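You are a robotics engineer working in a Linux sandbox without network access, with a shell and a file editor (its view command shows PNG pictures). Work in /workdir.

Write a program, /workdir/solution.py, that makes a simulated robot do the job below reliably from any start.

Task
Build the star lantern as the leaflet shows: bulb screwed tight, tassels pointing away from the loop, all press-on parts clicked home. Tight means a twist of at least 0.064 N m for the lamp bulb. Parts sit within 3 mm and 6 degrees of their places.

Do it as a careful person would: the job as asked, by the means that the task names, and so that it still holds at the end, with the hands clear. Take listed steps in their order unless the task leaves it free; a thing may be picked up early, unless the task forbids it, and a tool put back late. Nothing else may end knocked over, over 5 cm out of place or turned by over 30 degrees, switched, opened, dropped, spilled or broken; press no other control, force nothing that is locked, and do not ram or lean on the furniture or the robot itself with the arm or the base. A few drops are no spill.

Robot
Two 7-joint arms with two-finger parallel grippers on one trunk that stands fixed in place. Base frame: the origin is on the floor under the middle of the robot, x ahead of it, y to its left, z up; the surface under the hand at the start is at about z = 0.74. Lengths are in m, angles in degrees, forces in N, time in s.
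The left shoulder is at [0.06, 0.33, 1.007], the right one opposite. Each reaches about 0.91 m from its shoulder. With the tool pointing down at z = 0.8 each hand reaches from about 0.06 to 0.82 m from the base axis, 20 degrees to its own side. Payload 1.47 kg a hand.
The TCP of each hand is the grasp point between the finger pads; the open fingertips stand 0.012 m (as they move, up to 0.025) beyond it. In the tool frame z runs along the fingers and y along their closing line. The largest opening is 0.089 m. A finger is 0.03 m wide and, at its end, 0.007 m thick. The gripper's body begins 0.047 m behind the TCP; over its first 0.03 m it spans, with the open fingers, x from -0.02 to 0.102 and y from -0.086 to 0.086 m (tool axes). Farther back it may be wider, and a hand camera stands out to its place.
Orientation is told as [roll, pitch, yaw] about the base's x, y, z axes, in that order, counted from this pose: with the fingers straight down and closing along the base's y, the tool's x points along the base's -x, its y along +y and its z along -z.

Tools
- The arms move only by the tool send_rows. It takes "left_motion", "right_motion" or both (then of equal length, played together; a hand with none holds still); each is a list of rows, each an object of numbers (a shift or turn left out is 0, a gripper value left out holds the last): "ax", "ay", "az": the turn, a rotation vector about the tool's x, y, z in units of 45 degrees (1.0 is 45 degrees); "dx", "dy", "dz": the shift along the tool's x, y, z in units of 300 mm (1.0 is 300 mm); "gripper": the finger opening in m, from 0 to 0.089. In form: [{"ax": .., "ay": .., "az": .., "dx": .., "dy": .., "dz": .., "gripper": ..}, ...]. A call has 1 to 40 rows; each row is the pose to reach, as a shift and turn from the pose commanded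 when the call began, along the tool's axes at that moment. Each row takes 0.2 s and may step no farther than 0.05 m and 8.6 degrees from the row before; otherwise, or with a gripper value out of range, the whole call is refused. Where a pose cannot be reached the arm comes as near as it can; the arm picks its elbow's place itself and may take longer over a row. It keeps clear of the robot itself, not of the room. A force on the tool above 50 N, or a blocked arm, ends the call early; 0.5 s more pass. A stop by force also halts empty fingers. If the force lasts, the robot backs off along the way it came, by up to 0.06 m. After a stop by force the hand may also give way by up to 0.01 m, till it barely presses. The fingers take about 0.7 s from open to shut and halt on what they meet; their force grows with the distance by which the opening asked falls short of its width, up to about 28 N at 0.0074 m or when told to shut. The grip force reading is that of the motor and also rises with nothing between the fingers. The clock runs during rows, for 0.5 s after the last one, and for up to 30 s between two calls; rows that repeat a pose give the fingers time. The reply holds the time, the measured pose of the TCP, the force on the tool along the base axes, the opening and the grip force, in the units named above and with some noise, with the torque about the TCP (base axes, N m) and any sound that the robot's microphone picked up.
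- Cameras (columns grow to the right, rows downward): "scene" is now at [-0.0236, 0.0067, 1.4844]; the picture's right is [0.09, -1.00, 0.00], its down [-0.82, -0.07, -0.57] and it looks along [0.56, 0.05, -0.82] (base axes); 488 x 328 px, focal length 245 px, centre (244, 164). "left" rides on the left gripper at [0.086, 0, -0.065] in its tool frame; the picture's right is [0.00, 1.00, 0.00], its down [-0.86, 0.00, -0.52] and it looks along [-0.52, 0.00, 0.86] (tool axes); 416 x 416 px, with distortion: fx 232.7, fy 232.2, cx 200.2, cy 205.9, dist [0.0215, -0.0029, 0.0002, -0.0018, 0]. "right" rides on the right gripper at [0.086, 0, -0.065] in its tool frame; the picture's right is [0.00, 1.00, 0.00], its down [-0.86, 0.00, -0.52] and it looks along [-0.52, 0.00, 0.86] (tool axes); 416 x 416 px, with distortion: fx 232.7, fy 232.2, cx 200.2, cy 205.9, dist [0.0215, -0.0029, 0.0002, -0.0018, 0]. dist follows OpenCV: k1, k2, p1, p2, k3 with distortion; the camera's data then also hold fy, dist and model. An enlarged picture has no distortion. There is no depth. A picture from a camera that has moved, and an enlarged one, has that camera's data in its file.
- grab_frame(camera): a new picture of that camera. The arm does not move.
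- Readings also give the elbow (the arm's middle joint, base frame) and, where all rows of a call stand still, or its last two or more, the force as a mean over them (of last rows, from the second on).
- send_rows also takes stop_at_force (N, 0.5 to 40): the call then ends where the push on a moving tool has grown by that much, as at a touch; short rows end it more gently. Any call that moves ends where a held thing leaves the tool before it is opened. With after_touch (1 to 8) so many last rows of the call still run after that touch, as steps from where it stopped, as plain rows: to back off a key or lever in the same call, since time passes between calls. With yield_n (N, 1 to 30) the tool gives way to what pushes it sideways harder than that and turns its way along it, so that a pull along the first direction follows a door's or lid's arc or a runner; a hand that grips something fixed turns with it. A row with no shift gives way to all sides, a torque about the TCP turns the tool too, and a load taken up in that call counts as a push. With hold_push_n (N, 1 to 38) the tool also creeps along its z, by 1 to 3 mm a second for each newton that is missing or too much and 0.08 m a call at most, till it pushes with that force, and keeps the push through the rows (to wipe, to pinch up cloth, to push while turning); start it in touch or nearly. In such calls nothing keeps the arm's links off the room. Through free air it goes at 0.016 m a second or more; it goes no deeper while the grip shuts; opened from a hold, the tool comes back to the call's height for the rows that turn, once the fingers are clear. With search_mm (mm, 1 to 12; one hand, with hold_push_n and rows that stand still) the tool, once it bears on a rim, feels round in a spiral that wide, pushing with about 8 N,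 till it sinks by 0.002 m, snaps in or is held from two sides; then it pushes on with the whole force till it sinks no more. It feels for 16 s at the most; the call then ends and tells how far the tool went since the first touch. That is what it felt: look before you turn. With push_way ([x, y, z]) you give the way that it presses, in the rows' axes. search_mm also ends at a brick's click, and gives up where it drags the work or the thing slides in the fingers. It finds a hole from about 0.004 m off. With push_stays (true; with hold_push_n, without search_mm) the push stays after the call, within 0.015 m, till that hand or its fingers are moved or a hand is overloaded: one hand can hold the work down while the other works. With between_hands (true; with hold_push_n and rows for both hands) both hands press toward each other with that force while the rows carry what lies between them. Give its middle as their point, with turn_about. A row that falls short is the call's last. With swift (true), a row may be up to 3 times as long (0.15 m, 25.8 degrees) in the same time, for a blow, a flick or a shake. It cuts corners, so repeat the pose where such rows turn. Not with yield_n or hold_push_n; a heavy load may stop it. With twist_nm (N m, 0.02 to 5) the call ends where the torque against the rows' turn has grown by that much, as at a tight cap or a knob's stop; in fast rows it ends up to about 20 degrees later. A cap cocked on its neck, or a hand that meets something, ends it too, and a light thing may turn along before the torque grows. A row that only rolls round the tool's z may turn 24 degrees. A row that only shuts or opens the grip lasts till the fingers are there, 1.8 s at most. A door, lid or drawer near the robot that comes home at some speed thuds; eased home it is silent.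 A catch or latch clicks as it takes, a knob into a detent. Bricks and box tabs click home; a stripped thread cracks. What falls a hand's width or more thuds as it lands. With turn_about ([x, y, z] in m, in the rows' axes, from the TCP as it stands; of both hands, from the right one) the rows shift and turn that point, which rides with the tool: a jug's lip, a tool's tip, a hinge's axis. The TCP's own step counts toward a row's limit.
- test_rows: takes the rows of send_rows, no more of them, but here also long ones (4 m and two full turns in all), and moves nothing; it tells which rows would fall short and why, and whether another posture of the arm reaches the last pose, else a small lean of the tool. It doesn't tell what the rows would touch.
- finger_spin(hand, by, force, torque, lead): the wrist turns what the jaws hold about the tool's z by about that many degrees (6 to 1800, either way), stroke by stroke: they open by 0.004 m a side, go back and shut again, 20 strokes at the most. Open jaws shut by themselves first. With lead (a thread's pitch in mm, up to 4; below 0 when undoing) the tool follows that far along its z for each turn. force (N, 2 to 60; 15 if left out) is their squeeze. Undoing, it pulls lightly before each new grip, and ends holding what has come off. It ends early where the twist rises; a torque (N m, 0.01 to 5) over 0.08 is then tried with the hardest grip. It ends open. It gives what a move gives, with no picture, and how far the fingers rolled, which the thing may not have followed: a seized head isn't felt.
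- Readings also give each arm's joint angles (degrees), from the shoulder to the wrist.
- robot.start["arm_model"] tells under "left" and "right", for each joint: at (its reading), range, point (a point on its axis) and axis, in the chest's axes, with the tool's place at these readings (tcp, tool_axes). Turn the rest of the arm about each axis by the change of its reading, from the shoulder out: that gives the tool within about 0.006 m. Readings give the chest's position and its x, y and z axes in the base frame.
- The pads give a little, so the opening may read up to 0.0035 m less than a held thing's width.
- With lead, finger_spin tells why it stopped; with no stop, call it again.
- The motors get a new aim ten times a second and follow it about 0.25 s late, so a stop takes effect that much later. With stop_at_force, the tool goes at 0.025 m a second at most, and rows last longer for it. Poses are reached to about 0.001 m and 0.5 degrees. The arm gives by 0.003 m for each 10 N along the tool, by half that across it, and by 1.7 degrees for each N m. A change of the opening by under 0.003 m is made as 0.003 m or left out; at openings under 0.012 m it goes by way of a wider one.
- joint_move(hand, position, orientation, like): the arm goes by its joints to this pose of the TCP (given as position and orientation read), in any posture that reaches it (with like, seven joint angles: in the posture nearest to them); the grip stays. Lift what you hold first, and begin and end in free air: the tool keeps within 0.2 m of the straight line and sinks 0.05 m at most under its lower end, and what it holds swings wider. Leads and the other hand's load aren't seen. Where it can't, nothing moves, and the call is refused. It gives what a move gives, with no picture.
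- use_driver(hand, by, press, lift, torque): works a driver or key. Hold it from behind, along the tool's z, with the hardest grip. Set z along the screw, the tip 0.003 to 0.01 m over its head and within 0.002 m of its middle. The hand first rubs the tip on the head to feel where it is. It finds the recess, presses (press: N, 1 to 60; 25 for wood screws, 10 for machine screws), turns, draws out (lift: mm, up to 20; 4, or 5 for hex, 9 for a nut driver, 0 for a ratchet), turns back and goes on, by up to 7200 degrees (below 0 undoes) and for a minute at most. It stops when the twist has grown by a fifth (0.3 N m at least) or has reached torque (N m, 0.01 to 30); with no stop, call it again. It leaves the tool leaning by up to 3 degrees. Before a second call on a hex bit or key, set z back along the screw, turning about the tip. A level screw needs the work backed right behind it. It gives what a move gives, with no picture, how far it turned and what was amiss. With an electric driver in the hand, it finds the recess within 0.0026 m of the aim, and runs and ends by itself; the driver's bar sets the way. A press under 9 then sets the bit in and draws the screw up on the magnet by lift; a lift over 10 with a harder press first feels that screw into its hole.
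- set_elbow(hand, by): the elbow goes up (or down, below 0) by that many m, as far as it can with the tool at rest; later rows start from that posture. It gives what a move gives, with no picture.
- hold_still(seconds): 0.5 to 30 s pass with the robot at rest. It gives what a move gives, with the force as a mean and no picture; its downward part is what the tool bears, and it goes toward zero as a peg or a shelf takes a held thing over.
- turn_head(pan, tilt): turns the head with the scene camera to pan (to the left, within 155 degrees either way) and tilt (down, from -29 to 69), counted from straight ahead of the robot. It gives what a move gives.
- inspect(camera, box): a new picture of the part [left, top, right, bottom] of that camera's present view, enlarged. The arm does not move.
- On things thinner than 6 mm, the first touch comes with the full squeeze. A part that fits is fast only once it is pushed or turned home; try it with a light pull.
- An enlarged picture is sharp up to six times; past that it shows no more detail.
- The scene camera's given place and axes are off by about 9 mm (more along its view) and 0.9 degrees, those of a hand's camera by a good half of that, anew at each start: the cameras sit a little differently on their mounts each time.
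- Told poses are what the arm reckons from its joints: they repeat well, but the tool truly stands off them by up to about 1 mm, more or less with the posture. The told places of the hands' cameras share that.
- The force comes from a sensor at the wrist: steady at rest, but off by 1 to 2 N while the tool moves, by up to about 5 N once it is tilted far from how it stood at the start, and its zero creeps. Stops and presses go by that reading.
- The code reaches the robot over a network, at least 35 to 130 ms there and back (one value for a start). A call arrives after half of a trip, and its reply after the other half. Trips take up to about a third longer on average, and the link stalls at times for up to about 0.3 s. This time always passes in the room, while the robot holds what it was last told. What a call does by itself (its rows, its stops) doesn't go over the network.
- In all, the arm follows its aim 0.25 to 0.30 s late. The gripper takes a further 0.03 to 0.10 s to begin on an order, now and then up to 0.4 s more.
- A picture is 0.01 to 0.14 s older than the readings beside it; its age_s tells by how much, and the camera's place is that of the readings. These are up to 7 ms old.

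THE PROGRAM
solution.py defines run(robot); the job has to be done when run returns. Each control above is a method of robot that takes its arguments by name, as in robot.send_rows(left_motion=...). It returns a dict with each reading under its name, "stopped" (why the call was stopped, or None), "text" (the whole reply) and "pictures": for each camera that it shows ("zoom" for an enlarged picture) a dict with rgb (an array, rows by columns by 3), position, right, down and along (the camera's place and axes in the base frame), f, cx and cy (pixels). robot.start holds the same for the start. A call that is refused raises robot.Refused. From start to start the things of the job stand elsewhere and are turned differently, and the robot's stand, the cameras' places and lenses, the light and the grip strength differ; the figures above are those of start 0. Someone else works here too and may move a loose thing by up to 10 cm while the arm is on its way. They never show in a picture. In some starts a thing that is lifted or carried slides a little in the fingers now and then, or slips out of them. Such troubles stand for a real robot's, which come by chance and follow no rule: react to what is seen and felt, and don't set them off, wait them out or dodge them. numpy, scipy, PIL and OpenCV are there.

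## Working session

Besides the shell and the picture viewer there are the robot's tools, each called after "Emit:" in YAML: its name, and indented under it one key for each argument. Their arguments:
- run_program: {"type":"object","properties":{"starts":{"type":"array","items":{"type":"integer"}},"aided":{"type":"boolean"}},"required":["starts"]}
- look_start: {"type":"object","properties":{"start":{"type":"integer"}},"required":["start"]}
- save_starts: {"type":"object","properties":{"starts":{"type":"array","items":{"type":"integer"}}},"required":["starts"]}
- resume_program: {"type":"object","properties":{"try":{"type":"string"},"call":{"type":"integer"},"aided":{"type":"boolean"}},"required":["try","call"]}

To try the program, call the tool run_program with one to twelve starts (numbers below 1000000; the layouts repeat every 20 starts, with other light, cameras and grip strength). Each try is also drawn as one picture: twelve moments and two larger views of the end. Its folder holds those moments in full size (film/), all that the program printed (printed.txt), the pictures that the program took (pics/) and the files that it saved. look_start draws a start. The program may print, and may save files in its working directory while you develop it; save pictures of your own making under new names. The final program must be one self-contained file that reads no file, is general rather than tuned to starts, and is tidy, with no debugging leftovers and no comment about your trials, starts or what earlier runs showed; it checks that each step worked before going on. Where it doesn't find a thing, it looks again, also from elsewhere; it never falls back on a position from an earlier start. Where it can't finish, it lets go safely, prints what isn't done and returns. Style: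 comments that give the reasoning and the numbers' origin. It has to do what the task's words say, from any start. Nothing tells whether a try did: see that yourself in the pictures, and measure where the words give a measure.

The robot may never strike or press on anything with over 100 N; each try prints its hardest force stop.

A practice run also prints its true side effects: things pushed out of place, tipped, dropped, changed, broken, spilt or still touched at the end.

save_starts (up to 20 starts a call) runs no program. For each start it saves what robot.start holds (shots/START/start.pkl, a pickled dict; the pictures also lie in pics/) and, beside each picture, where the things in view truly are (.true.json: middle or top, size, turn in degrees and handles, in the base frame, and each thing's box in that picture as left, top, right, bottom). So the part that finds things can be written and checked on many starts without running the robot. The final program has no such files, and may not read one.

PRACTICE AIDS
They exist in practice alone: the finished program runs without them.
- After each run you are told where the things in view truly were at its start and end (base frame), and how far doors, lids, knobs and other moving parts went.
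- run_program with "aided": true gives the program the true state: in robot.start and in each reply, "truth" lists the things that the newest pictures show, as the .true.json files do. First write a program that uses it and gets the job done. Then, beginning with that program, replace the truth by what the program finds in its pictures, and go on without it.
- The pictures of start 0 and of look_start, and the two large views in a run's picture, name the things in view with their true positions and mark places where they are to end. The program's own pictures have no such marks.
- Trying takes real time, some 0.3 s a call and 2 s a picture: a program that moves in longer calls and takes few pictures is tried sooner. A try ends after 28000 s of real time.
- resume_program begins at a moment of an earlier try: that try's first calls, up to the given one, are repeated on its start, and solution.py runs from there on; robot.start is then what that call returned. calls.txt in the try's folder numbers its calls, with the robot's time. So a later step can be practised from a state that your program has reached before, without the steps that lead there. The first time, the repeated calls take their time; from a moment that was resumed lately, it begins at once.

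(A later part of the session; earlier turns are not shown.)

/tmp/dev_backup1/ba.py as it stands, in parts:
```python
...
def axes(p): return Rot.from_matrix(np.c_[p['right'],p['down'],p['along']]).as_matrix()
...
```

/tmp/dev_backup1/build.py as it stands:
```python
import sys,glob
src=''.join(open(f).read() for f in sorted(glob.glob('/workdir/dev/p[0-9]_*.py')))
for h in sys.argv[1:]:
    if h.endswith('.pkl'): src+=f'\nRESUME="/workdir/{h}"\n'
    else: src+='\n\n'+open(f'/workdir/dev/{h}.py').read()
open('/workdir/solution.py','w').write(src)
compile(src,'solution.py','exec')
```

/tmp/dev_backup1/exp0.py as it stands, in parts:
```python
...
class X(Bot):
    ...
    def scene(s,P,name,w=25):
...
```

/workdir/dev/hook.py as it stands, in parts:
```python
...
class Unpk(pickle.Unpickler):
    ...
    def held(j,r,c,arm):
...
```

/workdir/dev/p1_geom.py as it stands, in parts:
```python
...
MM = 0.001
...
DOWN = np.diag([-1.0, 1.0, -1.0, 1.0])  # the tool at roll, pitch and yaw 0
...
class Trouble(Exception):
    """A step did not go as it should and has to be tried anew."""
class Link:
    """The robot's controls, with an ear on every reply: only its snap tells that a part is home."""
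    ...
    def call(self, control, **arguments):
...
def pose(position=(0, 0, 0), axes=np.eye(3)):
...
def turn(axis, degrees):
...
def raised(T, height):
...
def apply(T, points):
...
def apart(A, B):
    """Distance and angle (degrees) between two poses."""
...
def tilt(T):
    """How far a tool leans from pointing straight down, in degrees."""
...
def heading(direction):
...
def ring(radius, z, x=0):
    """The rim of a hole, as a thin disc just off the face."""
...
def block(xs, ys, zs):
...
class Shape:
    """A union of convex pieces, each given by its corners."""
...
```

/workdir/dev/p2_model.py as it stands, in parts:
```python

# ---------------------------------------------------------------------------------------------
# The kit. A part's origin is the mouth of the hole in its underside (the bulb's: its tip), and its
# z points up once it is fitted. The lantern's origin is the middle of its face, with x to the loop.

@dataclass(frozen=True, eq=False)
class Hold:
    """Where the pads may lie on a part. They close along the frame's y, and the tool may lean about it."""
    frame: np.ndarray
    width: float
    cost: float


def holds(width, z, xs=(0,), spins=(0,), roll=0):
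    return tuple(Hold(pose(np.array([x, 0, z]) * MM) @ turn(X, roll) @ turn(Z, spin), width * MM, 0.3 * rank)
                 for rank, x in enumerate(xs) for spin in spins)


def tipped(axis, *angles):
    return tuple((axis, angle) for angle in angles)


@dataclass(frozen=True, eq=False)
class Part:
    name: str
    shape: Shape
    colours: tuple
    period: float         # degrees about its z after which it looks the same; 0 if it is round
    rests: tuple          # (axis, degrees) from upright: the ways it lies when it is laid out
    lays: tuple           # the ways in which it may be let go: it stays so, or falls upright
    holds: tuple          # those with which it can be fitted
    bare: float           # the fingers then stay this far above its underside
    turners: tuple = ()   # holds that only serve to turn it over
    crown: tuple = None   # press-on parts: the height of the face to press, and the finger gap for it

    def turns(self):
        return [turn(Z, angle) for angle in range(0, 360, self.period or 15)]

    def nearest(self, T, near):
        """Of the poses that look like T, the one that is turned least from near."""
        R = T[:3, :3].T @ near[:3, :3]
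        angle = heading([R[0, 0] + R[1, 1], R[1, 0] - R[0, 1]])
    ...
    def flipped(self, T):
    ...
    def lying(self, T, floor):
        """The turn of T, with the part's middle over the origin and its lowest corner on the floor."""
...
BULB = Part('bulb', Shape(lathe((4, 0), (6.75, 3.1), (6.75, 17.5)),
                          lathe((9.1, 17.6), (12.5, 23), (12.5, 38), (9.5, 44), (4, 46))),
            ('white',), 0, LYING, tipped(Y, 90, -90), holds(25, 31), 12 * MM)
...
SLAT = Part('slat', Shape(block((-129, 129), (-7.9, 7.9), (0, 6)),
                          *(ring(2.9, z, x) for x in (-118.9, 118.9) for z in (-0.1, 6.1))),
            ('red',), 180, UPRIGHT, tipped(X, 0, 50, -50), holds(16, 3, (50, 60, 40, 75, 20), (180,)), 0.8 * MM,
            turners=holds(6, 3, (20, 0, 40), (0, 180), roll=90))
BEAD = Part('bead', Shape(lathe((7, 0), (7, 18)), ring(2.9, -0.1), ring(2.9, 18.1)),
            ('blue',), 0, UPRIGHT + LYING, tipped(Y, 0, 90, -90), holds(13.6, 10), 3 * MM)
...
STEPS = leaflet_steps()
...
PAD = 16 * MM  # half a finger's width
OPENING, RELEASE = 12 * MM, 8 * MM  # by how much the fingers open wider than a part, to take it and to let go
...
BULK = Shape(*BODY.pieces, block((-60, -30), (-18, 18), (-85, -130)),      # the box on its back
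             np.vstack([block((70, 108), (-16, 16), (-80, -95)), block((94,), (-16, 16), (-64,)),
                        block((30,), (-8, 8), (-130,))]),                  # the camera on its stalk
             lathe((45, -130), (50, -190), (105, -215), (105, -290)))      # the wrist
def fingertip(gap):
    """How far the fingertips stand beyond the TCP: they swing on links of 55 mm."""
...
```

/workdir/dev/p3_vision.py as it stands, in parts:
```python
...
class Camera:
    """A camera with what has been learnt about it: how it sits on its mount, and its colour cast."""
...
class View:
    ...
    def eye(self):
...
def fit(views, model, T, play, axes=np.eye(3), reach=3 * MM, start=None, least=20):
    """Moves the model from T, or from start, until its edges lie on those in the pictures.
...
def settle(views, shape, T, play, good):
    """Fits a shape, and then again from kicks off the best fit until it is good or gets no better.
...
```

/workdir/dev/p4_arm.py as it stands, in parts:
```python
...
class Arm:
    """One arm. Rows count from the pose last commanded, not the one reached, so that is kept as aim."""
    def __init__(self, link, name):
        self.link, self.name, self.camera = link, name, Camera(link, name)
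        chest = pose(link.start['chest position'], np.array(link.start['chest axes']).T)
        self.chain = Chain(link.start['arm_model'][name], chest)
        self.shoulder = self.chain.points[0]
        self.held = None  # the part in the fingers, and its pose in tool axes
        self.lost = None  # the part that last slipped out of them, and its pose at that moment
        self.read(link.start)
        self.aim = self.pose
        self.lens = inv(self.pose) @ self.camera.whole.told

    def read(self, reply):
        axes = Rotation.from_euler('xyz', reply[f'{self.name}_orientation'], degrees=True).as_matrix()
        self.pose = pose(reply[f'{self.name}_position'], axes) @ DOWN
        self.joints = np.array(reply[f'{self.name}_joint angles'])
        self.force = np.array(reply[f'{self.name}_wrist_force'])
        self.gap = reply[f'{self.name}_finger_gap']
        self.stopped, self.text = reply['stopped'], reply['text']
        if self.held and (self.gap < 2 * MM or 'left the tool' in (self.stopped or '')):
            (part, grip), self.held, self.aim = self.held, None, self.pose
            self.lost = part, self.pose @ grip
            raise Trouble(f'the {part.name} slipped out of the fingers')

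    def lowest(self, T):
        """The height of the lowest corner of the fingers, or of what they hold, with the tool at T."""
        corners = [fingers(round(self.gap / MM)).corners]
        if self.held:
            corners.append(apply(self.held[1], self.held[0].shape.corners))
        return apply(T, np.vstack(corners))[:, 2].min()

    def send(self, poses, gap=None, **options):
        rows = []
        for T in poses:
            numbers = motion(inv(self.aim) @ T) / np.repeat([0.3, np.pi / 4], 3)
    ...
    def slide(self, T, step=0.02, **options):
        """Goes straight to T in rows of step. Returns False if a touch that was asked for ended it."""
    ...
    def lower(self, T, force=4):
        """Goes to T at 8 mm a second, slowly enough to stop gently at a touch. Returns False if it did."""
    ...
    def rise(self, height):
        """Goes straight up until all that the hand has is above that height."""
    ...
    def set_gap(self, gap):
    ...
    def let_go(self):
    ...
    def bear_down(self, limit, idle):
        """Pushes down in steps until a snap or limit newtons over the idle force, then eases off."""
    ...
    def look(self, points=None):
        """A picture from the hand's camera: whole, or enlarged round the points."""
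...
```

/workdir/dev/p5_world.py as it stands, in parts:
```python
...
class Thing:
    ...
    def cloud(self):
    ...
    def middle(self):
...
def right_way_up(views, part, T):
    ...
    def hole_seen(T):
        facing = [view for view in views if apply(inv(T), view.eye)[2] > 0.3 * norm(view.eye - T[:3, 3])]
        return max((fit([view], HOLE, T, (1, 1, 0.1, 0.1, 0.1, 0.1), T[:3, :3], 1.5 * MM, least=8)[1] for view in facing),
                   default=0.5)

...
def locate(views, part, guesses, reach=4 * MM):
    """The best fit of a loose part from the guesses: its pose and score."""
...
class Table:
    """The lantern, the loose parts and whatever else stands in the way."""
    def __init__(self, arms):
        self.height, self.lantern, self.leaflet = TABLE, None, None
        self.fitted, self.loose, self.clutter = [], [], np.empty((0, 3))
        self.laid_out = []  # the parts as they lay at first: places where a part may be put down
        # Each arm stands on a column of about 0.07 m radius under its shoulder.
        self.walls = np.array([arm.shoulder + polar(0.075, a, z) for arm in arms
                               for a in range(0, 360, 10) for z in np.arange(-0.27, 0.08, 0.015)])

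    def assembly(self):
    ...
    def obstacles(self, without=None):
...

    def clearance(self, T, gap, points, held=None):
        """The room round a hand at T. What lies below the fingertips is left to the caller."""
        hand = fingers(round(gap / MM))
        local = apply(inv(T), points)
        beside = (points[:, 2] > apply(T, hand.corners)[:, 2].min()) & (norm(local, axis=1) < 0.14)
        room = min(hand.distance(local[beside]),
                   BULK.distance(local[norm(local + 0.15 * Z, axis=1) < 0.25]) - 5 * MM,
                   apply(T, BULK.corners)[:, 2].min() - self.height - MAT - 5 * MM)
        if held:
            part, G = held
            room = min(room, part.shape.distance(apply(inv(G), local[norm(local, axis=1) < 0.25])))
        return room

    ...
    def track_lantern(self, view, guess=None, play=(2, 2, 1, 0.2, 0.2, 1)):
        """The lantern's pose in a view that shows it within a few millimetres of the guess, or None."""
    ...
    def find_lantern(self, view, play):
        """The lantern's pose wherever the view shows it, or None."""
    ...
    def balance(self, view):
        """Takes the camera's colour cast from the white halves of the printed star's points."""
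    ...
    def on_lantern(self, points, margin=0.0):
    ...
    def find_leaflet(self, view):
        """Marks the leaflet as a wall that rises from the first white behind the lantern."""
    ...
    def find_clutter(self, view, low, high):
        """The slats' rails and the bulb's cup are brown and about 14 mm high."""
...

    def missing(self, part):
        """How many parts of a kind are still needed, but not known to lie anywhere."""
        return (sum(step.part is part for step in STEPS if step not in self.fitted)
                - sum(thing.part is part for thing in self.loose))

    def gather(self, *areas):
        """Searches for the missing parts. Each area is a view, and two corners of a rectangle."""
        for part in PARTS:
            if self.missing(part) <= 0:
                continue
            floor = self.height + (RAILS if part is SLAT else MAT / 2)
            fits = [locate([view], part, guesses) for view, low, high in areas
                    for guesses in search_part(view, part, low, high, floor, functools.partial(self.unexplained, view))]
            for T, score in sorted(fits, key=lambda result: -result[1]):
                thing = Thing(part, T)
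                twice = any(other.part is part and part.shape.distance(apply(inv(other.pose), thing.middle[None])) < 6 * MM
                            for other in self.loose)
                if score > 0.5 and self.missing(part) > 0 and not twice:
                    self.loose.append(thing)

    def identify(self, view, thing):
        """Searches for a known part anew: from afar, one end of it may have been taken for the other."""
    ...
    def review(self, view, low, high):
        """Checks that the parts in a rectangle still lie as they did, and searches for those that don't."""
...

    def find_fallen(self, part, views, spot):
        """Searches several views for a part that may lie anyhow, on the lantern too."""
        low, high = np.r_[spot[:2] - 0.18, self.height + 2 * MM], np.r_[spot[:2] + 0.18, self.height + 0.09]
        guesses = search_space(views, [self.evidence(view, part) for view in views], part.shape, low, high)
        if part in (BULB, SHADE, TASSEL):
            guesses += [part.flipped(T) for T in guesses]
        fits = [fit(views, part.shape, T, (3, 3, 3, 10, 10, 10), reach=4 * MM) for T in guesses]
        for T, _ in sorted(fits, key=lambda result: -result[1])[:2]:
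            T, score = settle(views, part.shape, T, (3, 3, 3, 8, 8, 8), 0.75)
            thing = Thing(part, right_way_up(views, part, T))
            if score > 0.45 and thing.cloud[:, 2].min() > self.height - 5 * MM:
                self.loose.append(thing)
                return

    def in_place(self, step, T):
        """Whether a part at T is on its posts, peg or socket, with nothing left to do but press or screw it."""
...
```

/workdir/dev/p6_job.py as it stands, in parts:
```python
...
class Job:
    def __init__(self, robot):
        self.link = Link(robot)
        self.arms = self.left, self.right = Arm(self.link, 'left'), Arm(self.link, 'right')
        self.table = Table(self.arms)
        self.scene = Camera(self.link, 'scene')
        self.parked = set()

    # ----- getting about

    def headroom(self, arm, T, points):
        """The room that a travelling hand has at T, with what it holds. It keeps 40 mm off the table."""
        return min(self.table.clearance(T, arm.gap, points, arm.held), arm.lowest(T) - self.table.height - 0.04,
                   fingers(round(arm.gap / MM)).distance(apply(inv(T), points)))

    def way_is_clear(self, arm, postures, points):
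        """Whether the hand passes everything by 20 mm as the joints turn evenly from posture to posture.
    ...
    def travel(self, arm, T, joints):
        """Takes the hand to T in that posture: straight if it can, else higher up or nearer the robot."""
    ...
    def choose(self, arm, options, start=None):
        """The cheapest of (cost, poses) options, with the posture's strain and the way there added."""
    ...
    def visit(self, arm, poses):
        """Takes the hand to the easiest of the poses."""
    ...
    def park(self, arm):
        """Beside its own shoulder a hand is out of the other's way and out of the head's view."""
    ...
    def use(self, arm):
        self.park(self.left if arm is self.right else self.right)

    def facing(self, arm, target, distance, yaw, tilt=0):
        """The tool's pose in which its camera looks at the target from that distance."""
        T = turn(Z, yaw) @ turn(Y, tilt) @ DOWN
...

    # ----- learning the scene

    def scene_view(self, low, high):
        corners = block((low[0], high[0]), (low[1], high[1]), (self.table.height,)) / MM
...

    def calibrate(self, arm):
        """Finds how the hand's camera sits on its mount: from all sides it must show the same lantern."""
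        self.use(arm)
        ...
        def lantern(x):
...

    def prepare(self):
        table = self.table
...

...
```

View /workdir/start0/pics/000_scene.png

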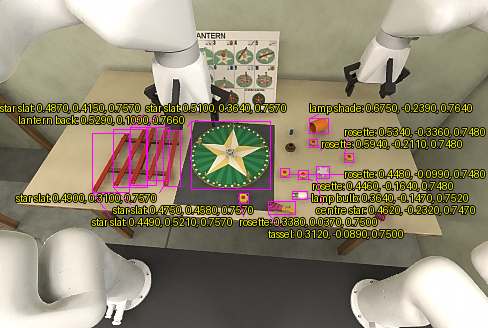

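```bash
cd /workdir; ls runs; ls runs/030_start1 | head -50; cat dev/off.py dev/t3.py dev/show.py; ls shots; cat dev/starts.py
```

```text
002_start0
003_start0
005_start0
006_start0
007_start3
007_start7
007_start9
008_start0
009_start0
010_start0
011_start0
012_start0
013_start0
014_start0
015_start0
016_start0
017_start0
018_start0
019_start0
020_start0
021_start0
022_start0
022_start1
022_start2
022_start3
022_start4
022_start5
022_start6
022_start7
022_start8
022_start9
023_start1
024_start1
025_start1
026_start1
027_start1
028_start1
029_start1
030_start1
030_start2
031_start1
calls.log
calls.txt
film
film.png
job037.pkl
job068.pkl
job107.pkl
job132.pkl
log.txt
pics
printed.txt
solution.py
v051_held.pkl
v057_check.pkl
v068_check.pkl
v082_held.pkl
v093_check.pkl
v107_check.pkl
v124_held.pkl
v145_held.pkl
v149_held.pkl
v153_held.pkl
v157_held.pkl
v161_held.pkl
v165_held.pkl
v169_held.pkl
v173_held.pkl
import glob,pickle,time,sys
exec(''.join(open(f).read() for f in sorted(glob.glob('/workdir/dev/p[0-9]_*.py')))); exec(open('/workdir/dev/hook.py').read())
class Cam: pass
def load(f):
    d=pickle.load(open(f,'rb')); c=Cam(); c.name=d['cam']; c.mount=d['mount']; c.white=d['white']; v=View(d['pic'],c)
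    if d.get('tool') is not None: v.blockers=[(fingers(round(d['gap']/MM)),d['tool']),(BODY,d['tool'])]
    return v,d
def sheet(ims,cols,name='pics/m.png',w=None):
    if w: ims=[cv2.resize(i,(w,int(i.shape[0]*w/i.shape[1])),interpolation=cv2.INTER_AREA) for i in ims]
    h=max(i.shape[0] for i in ims); w=max(i.shape[1] for i in ims); M=np.zeros((h*((len(ims)+cols-1)//cols),w*cols,3),np.uint8)
    for k,i in enumerate(ims): M[k//cols*h:k//cols*h+i.shape[0],k%cols*w:k%cols*w+i.shape[1]]=i
    Image.fromarray(M).save(name)
def label(im,t): im=im.copy(); cv2.putText(im,t,(4,16),0,0.5,(0,0,0),3); cv2.putText(im,t,(4,16),0,0.5,(255,255,255),1); return im
NAMES={'star slat':SLAT,'rosette':ROSETTE,'tassel':TASSEL,'centre star':STAR,'lamp shade':SHADE,'lamp bulb':BULB,'spacer bead':BEAD}
PAL={'red':(255,0,0),'orange':(255,140,0),'yellow':(255,255,0),'green':(0,200,0),'blue':(0,80,255),'magenta':(255,0,255),'white':(255,255,255),'brown':(110,60,20)}
exec(open('/workdir/dev/off.py').read())
ims=[]
for f in sys.argv[1:]:
    v,items=restore(f); m,T=items[0]
    p=v.project(apply(T,m.corners)); c=(p.min(0)+p.max(0))/2; h=np.ptp(p,axis=0).max()*0.7
    sc=max(2,int(round(225/h)))
    im=draw(v,items,sc); raw=cv2.resize(v.raw,None,fx=sc,fy=sc,interpolation=cv2.INTER_CUBIC)
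    for i in (raw,im):
        crop=cv2.getRectSubPix(i,(int(2*h*sc),)*2,tuple((c*sc).tolist())); ims.append(label(cv2.resize(crop,(400,400),interpolation=cv2.INTER_AREA),f.split('/')[-1]))
sheet(ims,4)
# python dev/show.py cols width files... : overlays of saved views
exec(open('/workdir/dev/off.py').read())
ims=[]
for f in sys.argv[3:]:
    v,items=restore(f); ims.append(label(draw(v,items,2),f.split('/')[-1]))
sheet(ims,int(sys.argv[1]),w=int(sys.argv[2]))
0
1
2
3
4
5
6
7
8
9
import pickle, json, sys
from PIL import Image
ims=[]
for s in range(10):
    d=pickle.load(open(f'shots/{s}/start.pkl','rb'))
    Image.fromarray(d['pictures']['scene']['rgb']).save(f'pics/s{s}.png')
    print(s,d['left_position'],d['right_position'],d['head pan, tilt'],d['chest position'], d['pictures']['scene']['position'], d['pictures']['scene']['f'],d['pictures']['left']['f'],d['pictures']['left']['cx'],d['pictures']['left']['cy'])
    th={}
    for c in ('scene','left','right'):
        for t in json.load(open(f'shots/{s}/pics/000_{c}.true.json'))['things']:
            th[(t['name'],tuple(t['centre']))]=t
    print('   ','; '.join(f"{t['name'].split()[-1]} {t['centre'][0]:.2f},{t['centre'][1]:.2f},{t['centre'][2]:.3f} y{t['yaw']:.0f} t{t['tilt']}" for t in th.values()))
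```

```bash
cd /workdir; grep -h "check\|heard\|=====" runs/030_start2/log.txt runs/029_start1/log.txt runs/031_start1/log.txt | sed -E 's/ +/ /g' | cut -c1-110; grep -n "lower" runs/030_start2/log.txt | sed -E 's/ +/ /g' | cut -c1-120 | head -40
```

```text
[37 50s] ===== bulb real 61
[56 99s] check bulb 0.97 [-0.03 -0.17 5.89 -0.11 0.04 0.12]
[67 165s] check bulb 0.00 [ 0. 0. 0. 0. 0. -0.]
[67 165s] ===== shade real 146
[107 219s] check shade 0.94 [ 0.24 -0.13 0.73 -0.05 0.06 -0.54]
[118 234s] heard: snap
[121 236s] check shade 0.00 [ 0. -0. 0. -0. 0. -0.]
[121 236s] ===== slat 1 real 209
[133 250s] ===== slat 1 real 221
[157 287s] check slat 1 0.89 [-0.13 -0.47 0.05 0.06 0.1 -0.3 ]
[157 287s] ===== slat 2 real 252
[175 313s] check slat 2 0.80 [ 0.48 -0.27 0.59 0.08 -0.28 -0.17]
[175 313s] ===== slat 3 real 275
[190 339s] ===== slat 3 real 296
[205 361s] ===== slat 3 real 315
[222 386s] check slat 3 0.82 [-0.03 -0.61 -0.08 0.07 0.02 -0.16]
[222 386s] ===== slat 4 real 341
[245 412s] check slat 4 0.59 [-0.1 0.63 9.92 -0.07 -0.08 0.19]
[245 412s] ===== bead real 365
[257 425s] ===== bead real 377
[290 467s] check bead 0.79 [-0.05 0.3 1.18 -0.04 0.09 -0.29]
[290 467s] ===== slat 5 real 425
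[306 492s] ===== slat 5 real 443
[317 508s] ===== slat 5 real 455
[328 523s] ===== slat 5 real 467
5:[44 84s] lower True short by [ 0.24 -0.41 0.14] F [-0.2 0. -0.2]
8:[53 96s] lower False short by [-0.22 -0.44 7.16] F [-0.1 -0.9 0.3]
12:[63 110s] lower True short by [ 0.02 -0.23 0.26] F [ 0.3 -0.1 0.1]
18:[83 193s] lower True short by [0.03 0.81 0.04] F [ 0.3 -0.4 0.5]
21:[93 206s] lower False short by [0.35 0.36 9.51] F [0.3 0.4 0. ]
24:[98 212s] lower False short by [0.06 0.46 3.85] F [0.4 0.6 0.5]
28:[113 229s] lower False short by [0.47 0.06 5.45] F [-0.1 -0.6 1. ]
39:[141 265s] lower False short by [ 0.41 0.21 -0.36] F [0.4 0.1 0.3]
42:[150 276s] lower False short by [-0.12 -0.35 39.09] F [ 0.1 0. -0.5]
45:[154 285s] lower False short by [0.24 0.27 2.26] F [ 0.2 -0.6 0. ]
51:[166 300s] lower True short by [0.1 0.1 0.14] F [ 0.3 -0.5 0.1]
54:[172 311s] lower False short by [0.14 0.24 1.6 ] F [ 0.4 -0.1 0.3]
68:[200 357s] lower False short by [ 0.15 -0.18 3.1 ] F [ 0.7 -0.3 0.2]
72:[211 370s] lower True short by [0.36 0.22 0. ] F [ 0.6 -0.1 0.5]
75:[219 383s] lower False short by [ 0.73 -0.59 0.96] F [0.8 0. 0.6]
82:[233 398s] lower False short by [ 0.19 -0.69 2.87] F [0.8 0.1 0.3]
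85:[242 409s] lower False short by [ 0.84 0.18 19.8 ] F [ 0.7 -0.1 0.2]
94:[263 435s] lower True short by [-0.03 -0.26 -0.12] F [-0.1 -0.1 0.2]
97:[272 449s] lower False short by [ 0.57 0.17 36.91] F [-0.2 0.2 0.3]
100:[277 453s] lower False short by [ 0.25 0.51 37.7 ] F [0. 0.1 0.6]
103:[282 457s] lower False short by [ 0.22 0.12 37.67] F [-0.1 0.1 0.6]
106:[287 465s] lower False short by [-0.51 0.09 4.3 ] F [-0.2 0.1 0.2]
```

```bash
cd /workdir; cp dev/p6_job.py /tmp/p6_old.py
python - <<'EOF'
import re
def sub(f,a,b):
    s=open(f).read(); assert s.count(a)==1,(f,a,s.count(a)); open(f,'w').write(s.replace(a,b))
f='dev/p4_arm.py'
sub(f,"        self.lost = None  # the part that last slipped out of them, and its pose at that moment\n","        self.trail = []   # where that part has been carried: the places to search if it gets lost\n")
sub(f,"""        if self.held and (self.gap < 2 * MM or 'left the tool' in (self.stopped or '')):
            (part, grip), self.held, self.aim = self.held, None, self.pose
            self.lost = part, self.pose @ grip
            raise Trouble(f'the {part.name} slipped out of the fingers')
""","""        if self.held:
            part, grip = self.held
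            self.trail.append(apply(self.pose @ grip, part.shape.middle))
            if self.gap < 2 * MM or 'left the tool' in (self.stopped or ''):
                self.held, self.aim = None, self.pose
                raise Trouble(f'the {part.name} slipped out of the fingers')
""")
f='dev/p5_world.py'
sub(f,"apply(inv(T), view.eye)[2] > 0.3 * norm","apply(inv(T), view.eye)[2] < -0.3 * norm")
sub(f,"""    def missing(self, part):
        \"\"\"How many parts of a kind are still needed, but not known to lie anywhere.\"\"\"
        return (sum(step.part is part for step in STEPS if step not in self.fitted)
                - sum(thing.part is part for thing in self.loose))
""","""    def known(self, part):
        return [thing for thing in self.loose if thing.part is part]

    def missing(self, part):
        \"\"\"How many parts of a kind are still needed, but not known to lie anywhere.\"\"\"
        return sum(step.part is part for step in STEPS if step not in self.fitted) - len(self.known(part))
""")
sub(f,"""                twice = any(other.part is part and part.shape.distance(apply(inv(other.pose), thing.middle[None])) < 6 * MM
                            for other in self.loose)
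""","""                twice = any(part.shape.distance(apply(inv(other.pose), thing.middle[None])) < 6 * MM for other in self.known(part))
""")
sub(f,"""    def find_fallen(self, part, views, spot):
        \"\"\"Searches several views for a part that may lie anyhow, on the lantern too.\"\"\"
""","""    def find_fallen(self, step, views, spot):
        \"\"\"Searches several views for a step's part. It may lie anyhow, on the lantern too, or be in its place.\"\"\"
        part = step.part
""")
sub(f,"""        fits = [fit(views, part.shape, T, (3, 3, 3, 10, 10, 10), reach=4 * MM) for T in guesses]
""","""        guesses.append(raised(self.lantern @ step.seat, 2 * MM))
        fits = [fit(views, part.shape, T, (3, 3, 3, 10, 10, 10), reach=4 * MM) for T in guesses]
""")
f='dev/p2_model.py'
sub(f,"""BEAD = Part(""","""SLAT_END = Shape(block((105, 129), (-7.9, 7.9), (0, 6)), ring(2.9, 6.1, 118.9))
BEAD = Part(""")
EOF
python - <<'EOF'
old=open('/tmp/p6_old.py').read()
mid=old[old.index("    # ----- getting about"):old.index("    # ----- learning the scene")]
cal=old[old.index("    def scene_view"):old.index("    def prepare(self)")]
head='''

# ---------------------------------------------------------------------------------------------
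# The job

@dataclass
class Plan:
    cost: float
    arm: Arm = None
    thing: Thing = None
    grip: np.ndarray = None     # the tool's pose in the part's axes
    width: float = None         # the part's, between the pads
    direct: bool = None         # whether it can go straight to its place, or has to be turned over first
    lookout: np.ndarray = None  # from where the hand first looks at it
    joints: np.ndarray = None


def grown(points, margin):
    return np.vstack([points + margin * side * axis for axis in (X, Y, Z) for side in (1, -1)])


def awkwardness(T):
    """The cost of a tool's lean. Over 60 degrees its body would lie on the table."""
    return (tilt(T) / 25) ** 2 + 4 * T[2, 1] ** 2 if tilt(T) < 60 else np.inf


def deepened(frame, width, floors):
    """The grip in which the pads reach as far over a hold as they can, or None if they would not get at it.

    Each floor is a pose of the part, and the height above which the fingertips have to stay then.
    """
    reach = (width + OPENING) / 2 / MM + 8

    def depth(x):
        tips = block((x - 16, x + 16), (-reach, reach), (0,))
        return min(12 * MM, *((apply(T @ frame, tips)[:, 2].min() - floor) / -(T @ frame)[2, 2] for T, floor in floors))

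    x = max((0, -5, 5, -10, 10), key=lambda x: depth(x) - 0.2 * abs(x) * MM)
    return frame @ pose([x * MM, 0, depth(x) - fingertip(width)]) if depth(x) > -2.5 * MM else None


def attitudes(part, grip):
    """The best ways to lay a part on the level 0 with that grip: each a cost and a pose. Upright is best."""
    ways = [(abs(lay[1]) / 15 + awkwardness(turn(*lay) @ spin @ grip), turn(*lay) @ spin)
            for lay in part.lays for spin in part.turns()]
    return [(cost, part.lying(T, 0)) for cost, T in sorted(ways, key=lambda way: way[0])[:3] if cost < np.inf]


class Job:
    def __init__(self, robot):
        self.link = Link(robot)
        self.arms = self.left, self.right = Arm(self.link, 'left'), Arm(self.link, 'right')
        self.table = Table(self.arms)
        self.scene = Camera(self.link, 'scene')
        self.parked = set()
        self.stock, self.trail = 1, []  # how many parts of the present kind should be found, and where to start
        self.origin = None              # the pose from which the held part was taken

'''
mid=mid.replace('''    def facing(self, arm, target''','''    def go_handiest(self, options, gap):
        """Takes the arm that does it best to the first pose of the cheapest option. Returns it, and the poses."""
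        choices = [(self.choose(arm, options), arm) for arm in self.arms]
        (_, poses, joints), arm = min(choices, key=lambda choice: choice[0][0] + (choice[1] in self.parked))
        if poses is None:
            raise Trouble('neither arm can get at it')
        self.use(arm)
        arm.set_gap(gap)
        self.travel(arm, poses[0], joints)
        return arm, poses

    def facing(self, arm, target''')
tail='''    def spot_lantern(self):
        """Finds the lantern with the head's camera, turning the head if need be. Returns the view."""
        for arm in self.arms:
            self.park(arm)
        for pan, down in ((0, 55), (20, 50), (-20, 50), (0, 62)):
            self.link.call('turn_head', pan=pan, tilt=down)
            self.scene.look()
            view = self.scene_view((0.25, -0.35), (0.85, 0.35))
            T = self.table.find_lantern(view, (5, 5, 10, 1, 1, 2))
            if T is not None:
                self.table.lantern = T
                return view
        raise Trouble('the lantern was not found')

    def prepare(self):
        table = self.table
        first, seen = self.spot_lantern(), table.lantern
        view = self.scene_view(seen[:3, 3] - [0.2, 0.3, 0], seen[:3, 3] + [0.42, 0.3, 0])
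        table.balance(view)
        table.find_leaflet(view)
        for arm in self.arms:
            self.calibrate(arm)
        # The head's camera is set right by the lantern as the hands have measured it.
        for arm in self.arms:
            self.park(arm)
        seen = table.find_lantern(self.scene_view((0.25, -0.35), (0.85, 0.35)), (5, 5, 10, 1, 1, 2))
        if seen is None:
            raise Trouble('the lantern was not found again')
        seen = min((seen @ turn(Z, 72 * k) for k in range(5)), key=lambda U: apart(U, table.lantern)[1])
        self.scene.mount = inv(first.told) @ table.lantern @ inv(seen) @ first.place
        for area in self.survey():
            table.find_clutter(*area)
        table.laid_out = [Thing(thing.part, thing.pose) for thing in table.loose]

    def survey(self):
        """Searches the table with the head's camera."""
        for arm in self.arms:
            self.park(arm)
        areas = [(self.scene_view(low, high), low, high) for low, high in
                 (((0.2, 0.05), (0.88, 0.7)), ((0.2, -0.33), (0.88, 0.33)), ((0.2, -0.7), (0.88, -0.05)))]
        self.table.gather(*areas)
        return areas

    def hunt(self, step, spot):
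        """Searches round a spot from three sides, with a hand's camera."""
        table, views = self.table, []
        spot = np.r_[spot[:2], table.height + 0.02]
        arm = min(self.arms, key=lambda arm: norm(arm.shoulder - spot))
        self.use(arm)
        arm.set_gap(0.089)
        for side in heading(spot - arm.shoulder) + np.array([70, 180, 290]):
            try:
                self.visit(arm, [self.facing(arm, spot, distance, side + yaw, lean) for distance in (0.23, 0.28)
                                 for yaw in (0, 25, -25) for lean in (0, 15, -15)])
            except Trouble:
                continue
            view = arm.look()
            T = table.track_lantern(view)
            if T is not None and views:  # the lantern ties the views together better than the joints do
                view.told = table.lantern @ inv(T) @ view.told
            elif T is not None:
                table.lantern = T
            view.blockers = view.blockers + table.assembly()
            views.append(view)
        if len(views) > 1:
            table.find_fallen(step, views, spot)

    def find(self, step):
        """Searches until the stock of the step's part is known: along its trail, with the head, then everywhere."""
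        table, tried = self.table, []
        start = self.trail[-1] if self.trail else np.array([0.4, 0.5 if step.part is SLAT else -0.3, 0])
        sweep = sorted((np.array([x, y, 0]) for x in (0.34, 0.52, 0.7) for y in np.arange(-0.5, 0.6, 0.2)),
                       key=lambda spot: norm((spot - start)[:2]))
        for spot in self.trail[-1:] + [None] + self.trail[::-1] + sweep:
            if len(table.known(step.part)) >= self.stock:
                return
            if spot is None:
                self.survey()
            elif all(norm((spot - other)[:2]) > 0.08 for other in tried):
                tried.append(spot)
                self.hunt(step, spot)
        self.stock = 1
        if not table.known(step.part):
            raise Trouble(f'no {step.part.name} was found')

    def see_lantern(self, view):
        """The lantern slides at a light push, so it is measured anew each time."""
        table = self.table
        T = table.track_lantern(view)
        if T is None:
            T = table.find_lantern(view, (3, 3, 1, 0.2, 0.2, 2))
        if T is None:
            table.doubtful = True
            raise Trouble('the lantern is not where it was')
        table.lantern = T

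    # ----- planning a grip

    def room_cost(self, T, gap, points, held=None):
        room = self.table.clearance(T, gap, points, held)
        return 4 * max(0, 1 - room / (10 * MM)) ** 2 if room > 0 else np.inf

    def hover(self, T, step):
        """The pose above T at which the part is carried: its underside 22 mm higher than the shade's peg."""
        return raised(T, 85 * MM - step.seat[2, 3])

    def seatings(self, step, grip, width, points):
        """The options for putting a part in its place with that grip."""
        poses = [self.table.lantern @ step.seat @ spin @ grip for spin in step.part.turns()]
        return [(self.room_cost(T, width + RELEASE, points), [self.hover(T, step), T]) for T in poses]

    def grips(self, thing, direct):
        """The ways to take a thing, the handiest first: cost, the part's like pose, tool frame, width, floor to come."""
        part, options = thing.part, []
        variants = part.turns() + [part.flipped(spin) for spin in part.turns() if part in (SLAT, BEAD)]
        for hold, lean in itertools.product(part.holds + part.turners * (not direct),
                                            range(-72, 73, 8) if direct else range(-180, 180, 5)):
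            frame = hold.frame @ turn(Y, lean) @ DOWN
            costs = [hold.cost + awkwardness(thing.pose @ variant @ frame) for variant in variants]
            if min(costs) == np.inf:
                continue
            goals = [((lean / 40) ** 2, (np.eye(4), part.bare))] if direct else [
                (cost, (T, min(part.bare, 2 * MM))) for cost, T in attitudes(part, frame)[:1]]
            options += [(cost + more, variant, frame, hold.width, goal)
                        for cost, variant in zip(costs, variants) for more, goal in goals if cost < np.inf]
        return sorted(options, key=lambda option: option[0])

    def plan(self, arm, thing, step, direct):
        """The best way for this arm to take the thing, so that it can go to its place or be laid down better."""
        table, part = self.table, thing.part
        points, floor = table.obstacles(without=thing), thing.cloud[:, 2].min() + min(part.bare, 2 * MM)
        best, placings = Plan(np.inf), {}
        for cost, variant, frame, width, goal in self.grips(thing, direct):
            if cost >= best.cost:
                break
            grip = deepened(frame, width, [(thing.pose @ variant, floor), goal])
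            if grip is None or BULK.distance(apply(inv(grip), part.shape.cloud)) < 5 * MM:
                continue
            T = thing.pose @ variant @ grip
            cost += self.room_cost(T, width + OPENING, points)
            if not direct:
                cost += self.room_cost(raised(goal[0] @ grip, table.height), width, points[:0])
            if cost >= best.cost:
                continue
            aside = T[:3, 1] * [1, 1, 0] * np.sign(T[:3, 1] @ (arm.shoulder - T[:3, 3]))
            lookout = pose(0.11 * Z + 0.05 * aside) @ T
            cost, _, joints = self.choose(arm, [(cost + self.room_cost(lookout, 0.089, points), [lookout, T])])
            if direct and cost < best.cost:
                if id(frame) not in placings:
                    placings[id(frame)] = self.choose(arm, self.seatings(step, grip, width, points), joints)[0]
                cost += placings[id(frame)]
            if cost < best.cost:
                best = Plan(cost, arm, thing, variant @ grip, width, direct, lookout, joints)
        return best

    def best_plan(self, step):
        table, best = self.table, Plan(np.inf)
        # One that fell on the lantern is in the way. Else level ones go first, and of those the nearest.
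        things = [thing for thing in table.known(step.part) if table.on_lantern(thing.middle)] or table.known(step.part)
        things.sort(key=lambda thing: norm(thing.middle - table.lantern[:3, 3]) - thing.pose[2, 2])
        for direct in (True, False):
            for thing in things:
                for arm in sorted(self.arms, key=lambda arm: norm(arm.shoulder - thing.middle)):
                    best = min(best, self.plan(arm, thing, step, direct), key=lambda plan: plan.cost)
                    if best.cost < 7:
                        return best
            if best.cost < np.inf:
                return best
        self.lose_track(things[0])
        raise Trouble(f'no way to take a {step.part.name}')

    # ----- taking

    def lose_track(self, thing):
        """Strikes a thing off the list, so that it is searched for anew unless it gets fitted."""
        self.stock, self.trail = len(self.table.known(thing.part)), [thing.middle]
        self.table.loose.remove(thing)

    def approach(self, step):
        """Brings a hand over a part for the step. Returns the plan, and the view that bore it out."""
        table, part = self.table, step.part
        for _ in range(5):
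            self.find(step)
            plan = self.best_plan(step)
            arm, thing = plan.arm, plan.thing
            self.use(arm)
            arm.set_gap(plan.width + OPENING)
            self.travel(arm, plan.lookout, plan.joints)
            before, near = thing.pose, thing.middle
            self.stock, self.trail = len(table.known(part)) if table.on_lantern(near) else 1, [near]
            reach = np.array([0.15, 0.15, 0]) if part is SLAT else np.array([0.1, 0.1, 0])
            view = arm.look(np.array([near + reach * [x, y, 0] for x in (-1, 1) for y in (-1, 1)]))
            view.blockers += table.assembly()
            table.review(view, near - 1.4 * reach, near + 1.4 * reach)
            if thing not in table.loose:
                continue
            if part is not SLAT:
                table.identify(view, thing)
            distance, angle = apart(before, thing.pose)
            room = table.clearance(thing.pose @ plan.grip, arm.gap, table.obstacles(without=thing))
            if distance < 0.02 and angle < 15 and room > -MM:
                return plan, view
        raise Trouble(f'the {part.name} did not stay put')

    def take(self, step):
        plan, wide = self.approach(step)
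        arm, thing, part = plan.arm, plan.thing, step.part
        self.lose_track(thing)
        above = self.table.skyline(thing) + 0.02 - arm.lowest(thing.pose @ plan.grip)
        arm.slide(raised(thing.pose @ plan.grip, above))
        close = arm.look(grown(thing.cloud, 8 * MM))
        close.blockers += self.table.assembly()
        self.origin, score = locate([wide, close], part, [thing.pose], 2 * MM)
        if score < 0.45 or apart(self.origin, thing.pose)[1] > 15:
            raise Trouble(f'the {part.name} lies otherwise than it seemed')
        T = self.origin @ plan.grip
        arm.slide(raised(T, above - 0.015))
        if not arm.lower(T):
            if (arm.pose - T)[2, 3] > 3 * MM:
                raise Trouble(f'the fingers met something beside the {part.name}')
            arm.slide(raised(T, (arm.pose - T)[2, 3] + MM))  # they were on the table
        arm.set_gap(0)
        if abs(arm.gap - plan.width + 1.5 * MM) > 3.5 * MM:
            arm.set_gap(plan.width + OPENING)
            raise Trouble(f'the fingers missed the {part.name}')
        grip = inv(arm.pose) @ self.origin
        grip[1, 3] = inv(plan.grip)[1, 3]  # the pads draw the part to the middle between them
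        arm.held, arm.trail = (part, grip), self.trail
        arm.slide(raised(arm.aim, 0.07))
        if not plan.direct:
            raise Trouble(f'the {part.name} has to be turned over first')
        return arm

    def lay_down(self, arm):
        """Puts the held part down as upright as the grip allows, where a part lay at first and there is room."""
        (part, grip), points = arm.held, self.table.obstacles()
        back = self.origin @ inv(grip)
        options = [(30, [raised(back, 0.07), back])]
        for place in self.table.laid_out:
            if (place.part is SLAT) == (part is SLAT):
                spot = pose(np.r_[place.middle[:2], place.cloud[:, 2].min()]) @ turn(Z, heading(place.pose[:, 0]))
                crowding = 0.05 / (norm(points - place.middle, axis=1).min() + MM)
                for (cost, attitude), yaw in itertools.product(attitudes(part, inv(grip)), range(0, 360, 180 if part is SLAT else 45)):
                    T = spot @ turn(Z, yaw) @ attitude @ inv(grip)
                    cost += crowding + self.room_cost(raised(T, 4 * MM), arm.gap + RELEASE, points, arm.held)
                    options.append((cost, [raised(T, 0.07), T]))
        _, poses, joints = self.choose(arm, options)
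        if poses is None:
            raise Trouble(f'no way to put the {part.name} down')
        self.travel(arm, poses[0], joints)
        arm.slide(raised(poses[1], 0.025))
        arm.lower(raised(poses[1], -4 * MM), 3)
        arm.let_go()

    def free_hands(self):
        """Gets both hands empty, and clear of all that is on the table."""
        for arm in self.arms:
            arm.rise(self.table.height + 0.09)
            if arm.held:
                self.lay_down(arm)
                arm.rise(self.table.height + 0.09)

    # ----- fitting

    def measure_held(self, arm):
        """Finds how the part sits in the fingers: it may have slid or turned between the pads."""
        part, grip = arm.held
        expected = arm.pose @ grip
        view = arm.look(grown(apply(expected, part.shape.cloud), 10 * MM))
        T, score = settle([view], part.shape, expected, (3,) * 6, 0.85 if part is SLAT else 0.7)
        if score < 0.45:
            raise Trouble(f'the {part.name} is not seen in the fingers')
        # One view tells depth poorly, so the known height in the fingers counts unless the edges disagree.
        steady, steady_score = fit([view], part.shape, expected, (1.5, 1.5, 0.7, 1.5, 0.7, 2), arm.pose[:3, :3], 1.5 * MM, start=T)
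        arm.held = part, inv(arm.pose) @ (steady if steady_score > score - 0.04 else T)
        return view

    def take_aim(self, arm, step):
        """Brings the held part over its place. Returns the tool's pose that seats it."""
        part = step.part
        for _ in range(4):
            view = self.measure_held(arm)
            grip = arm.held[1]
            if part is not SLAT:
                view = arm.look()
            view.blockers = view.blockers + [(part.shape, arm.pose @ grip)]
            self.see_lantern(view)
            T = part.nearest(self.table.lantern @ step.seat, arm.pose @ grip) @ inv(grip)
            distance, angle = apart(self.hover(T, step), arm.aim)
            if distance < 0.015 and angle < 6:  # from farther off the errors would not drop out
                return T
            self.go_over(arm, step)
        raise Trouble(f'the {part.name} does not stay over its place')

    def go_over(self, arm, step):
        _, poses, joints = self.choose(arm, self.seatings(step, inv(arm.held[1]), arm.gap, self.table.obstacles()))
        if poses is None:
            raise Trouble(f'no way to the place of the {step.name}')
        self.travel(arm, poses[0], joints)

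    def insert(self, arm, step):
        """Lowers the held part over its posts, peg or socket. Returns the force on the tool in free air.

        The chamfers catch a miss of about 1.3 mm, so after a miss it tries that much to one side. Along
        the camera's view, the tool's x, the measurement is least sure.
        """
        self.go_over(arm, step)
        snaps = self.link.snaps
        for x, y in ((0, 0), (0, 0), (1.3, 0), (-1.3, 0), (0, 1.3), (0, -1.3), (2.6, 0), (-2.6, 0)):
            T = self.take_aim(arm, step)
            across = T[:3, 1] * [1, 1, 0]
            T = pose((x * np.cross(across, Z) + y * across) * MM) @ T
            arm.slide(raised(T, step.entry + 4 * MM))
            idle = arm.force
            arm.lower(raised(T, -2 * MM))
            if self.link.snaps > snaps or (arm.pose - T)[2, 3] < min(step.entry - 2.5 * MM, 9 * MM):
                return idle
            arm.slide(self.hover(T, step))
        raise Trouble(f'the {step.name} does not go on')

    def place(self, arm, step):
        snaps = self.link.snaps
        try:
            idle = self.insert(arm, step)
            if step.part.crown and self.link.snaps == snaps:
                arm.bear_down(16, idle)  # more would push it through the fingers
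        except Trouble:
            if self.link.snaps == snaps:  # after a snap, lifting the part would lift the lantern
                raise
        arm.let_go()
        arm.slide(self.hover(arm.aim, step))

    def check(self, arm, step):
        """Makes sure that the part is on its posts, peg or socket. Returns its pose."""
        table, part, view = self.table, step.part, arm.look()
        self.see_lantern(view)
        seat = table.lantern @ step.seat
        view.blockers += table.assembly()
        if part is SLAT:  # its long edges would look much the same if it lay on top of a post
            ends = [fit([view], SLAT_END, seat @ spin, (0.5, 0.5, 1, 0.2, 0.2, 0.2), reach=1.5 * MM) for spin in part.turns()]
            T, score = seat, min(score for _, score in ends) + 0.15
        else:
            T, score = max((fit([view], part.shape, raised(seat, height), (0.4, 0.4, 2, 1, 1, 3)) for height in (0, 4 * MM)),
                           key=lambda result: result[1])
        if score < 0.5 or not table.in_place(step, T):
            raise Trouble(f'the {step.name} is not seen in its place')
        return T

    def press(self, step, thing):
        """Presses a part home with the fingertips. The task names up to 35 N for that."""
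        (height, gap), snaps = step.part.crown, self.link.snaps
        crown, points = apply(self.table.lantern @ step.seat, height * Z), self.table.obstacles(without=thing)
        options = []
        for yaw, lean in itertools.product(range(0, 360, 30), (0, 10, -10, 20, -20, 30, -30)):
            R = turn(Z, yaw) @ turn(Y, lean) @ DOWN
            T = pose(crown - apply(R, [-np.sign(lean) * PAD, 0, fingertip(gap)])) @ R
            options.append((abs(lean) / 8 + self.room_cost(raised(T, 2 * MM), gap, points), [raised(T, 0.04), raised(T, -0.015), T]))
        arm, (_, _, T) = self.go_handiest(options, gap)
        idle = arm.force
        arm.slide(raised(T, 0.014))
        arm.lower(raised(T, -3 * MM))
        arm.bear_down(42, idle)
        arm.slide(self.hover(T, step))
        if self.link.snaps == snaps:
            raise Trouble(f'the {step.name} did not snap home')

    def screw(self, step):
        """Takes the standing bulb from above and turns it until the twist rises."""
        def grip(axes):  # the pads cover the globe's straight part when the fingertips are 29 mm above the seat
            return pose(apply(self.table.lantern @ step.seat, (29 * MM + fingertip(width)) * Z), axes[:3, :3])

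        width = BULB.holds[0].width
        poses = [grip(turn(Z, yaw) @ DOWN) for yaw in range(0, 360, 30)]
        arm, _ = self.go_handiest([(0, [raised(T, 0.05), T]) for T in poses], width + 16 * MM)
        self.see_lantern(arm.look())
        T = grip(arm.aim)
        arm.slide(raised(T, 0.03))
        if not arm.lower(T):
            raise Trouble('the fingers met the bulb')
        for _ in range(5):
            # The task asks for 0.064 N m; at about 0.13 N m the lantern would turn on its mat. The pitch is 2.5 mm.
            arm.read(self.link.call('finger_spin', hand=arm.name, by=360, force=20, torque=0.075, lead=2.5))
            arm.aim = arm.pose
            if 'twist' in (arm.stopped or ''):
                break
        else:
            raise Trouble('the bulb does not get tight')
        arm.set_gap(width + 12 * MM)
        arm.slide(raised(arm.aim, 0.06))
        if apart(self.check(arm, step), self.table.lantern @ step.seat)[0] > 2.5 * MM:
            raise Trouble('the bulb got tight before it was down')

    def fit_part(self, step, snaps):
        """One attempt at a step, from whatever state the last one left; snaps is their count before the first."""
        table = self.table
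        self.free_hands()
        if table.doubtful:
            self.spot_lantern()
            table.doubtful = False
        self.find(step)
        thing = next((thing for thing in table.known(step.part) if table.in_place(step, thing.pose)), None)
        if thing is None:
            arm = self.take(step)
            self.place(arm, step)
            thing = Thing(step.part, self.check(arm, step))
            table.loose.append(thing)
        try:
            if step.part is BULB:
                self.screw(step)
            elif step.part.crown and self.link.snaps == snaps:
                self.press(step, thing)
        finally:
            self.lose_track(thing)
        table.fitted.append(step)
        self.stock, self.trail = 1, []

    def withdraw(self):
        self.free_hands()
        for arm in self.arms:
            self.park(arm)


def persist(name, tries, action, *arguments):
    """Repeats an action until it has gone well. Returns whether it has."""
    for _ in range(tries):
        try:
            action(*arguments)
            return True
        except Trouble as trouble:
            print(f'{name}: {trouble}')
    return False


def run(robot):
    job = Job(robot)
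    if persist('looking about', 3, job.prepare):
        for step in STEPS:
            if not persist(step.name, 10, job.fit_part, step, job.link.snaps):
                break
    persist('withdrawing', 3, job.withdraw)
    undone = [step.name for step in STEPS if step not in job.table.fitted]
    print('Not done: ' + ', '.join(undone) if undone else 'The lantern is built.')
'''
open('/workdir/dev/p6_job.py','w').write(head+mid+"    # ----- learning the scene\n\n"+cal+tail)
def sub(f,a,b):
    s=open(f).read(); assert s.count(a)==1,(f,a,s.count(a)); open(f,'w').write(s.replace(a,b))
f='/workdir/dev/p5_world.py'
sub(f,"        self.laid_out = []  # the parts","        self.doubtful = False  # whether the lantern has to be searched for anew\n        self.laid_out = []     # the parts")
sub(f,"    def clearance(self,",'''    def skyline(self, thing):
        """The height of a thing, or of anything higher that a hand passes as it comes in from the side."""
        points = np.vstack([thing.cloud, self.obstacles()[len(self.walls):]])
        return points[norm((points - thing.middle)[:, :2], axis=1) < np.ptp(thing.cloud, axis=0).max() / 2 + 0.03, 2].max()

    def clearance(self,''')
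EOF
python dev/build.py && echo ok
```

```text
ok
```

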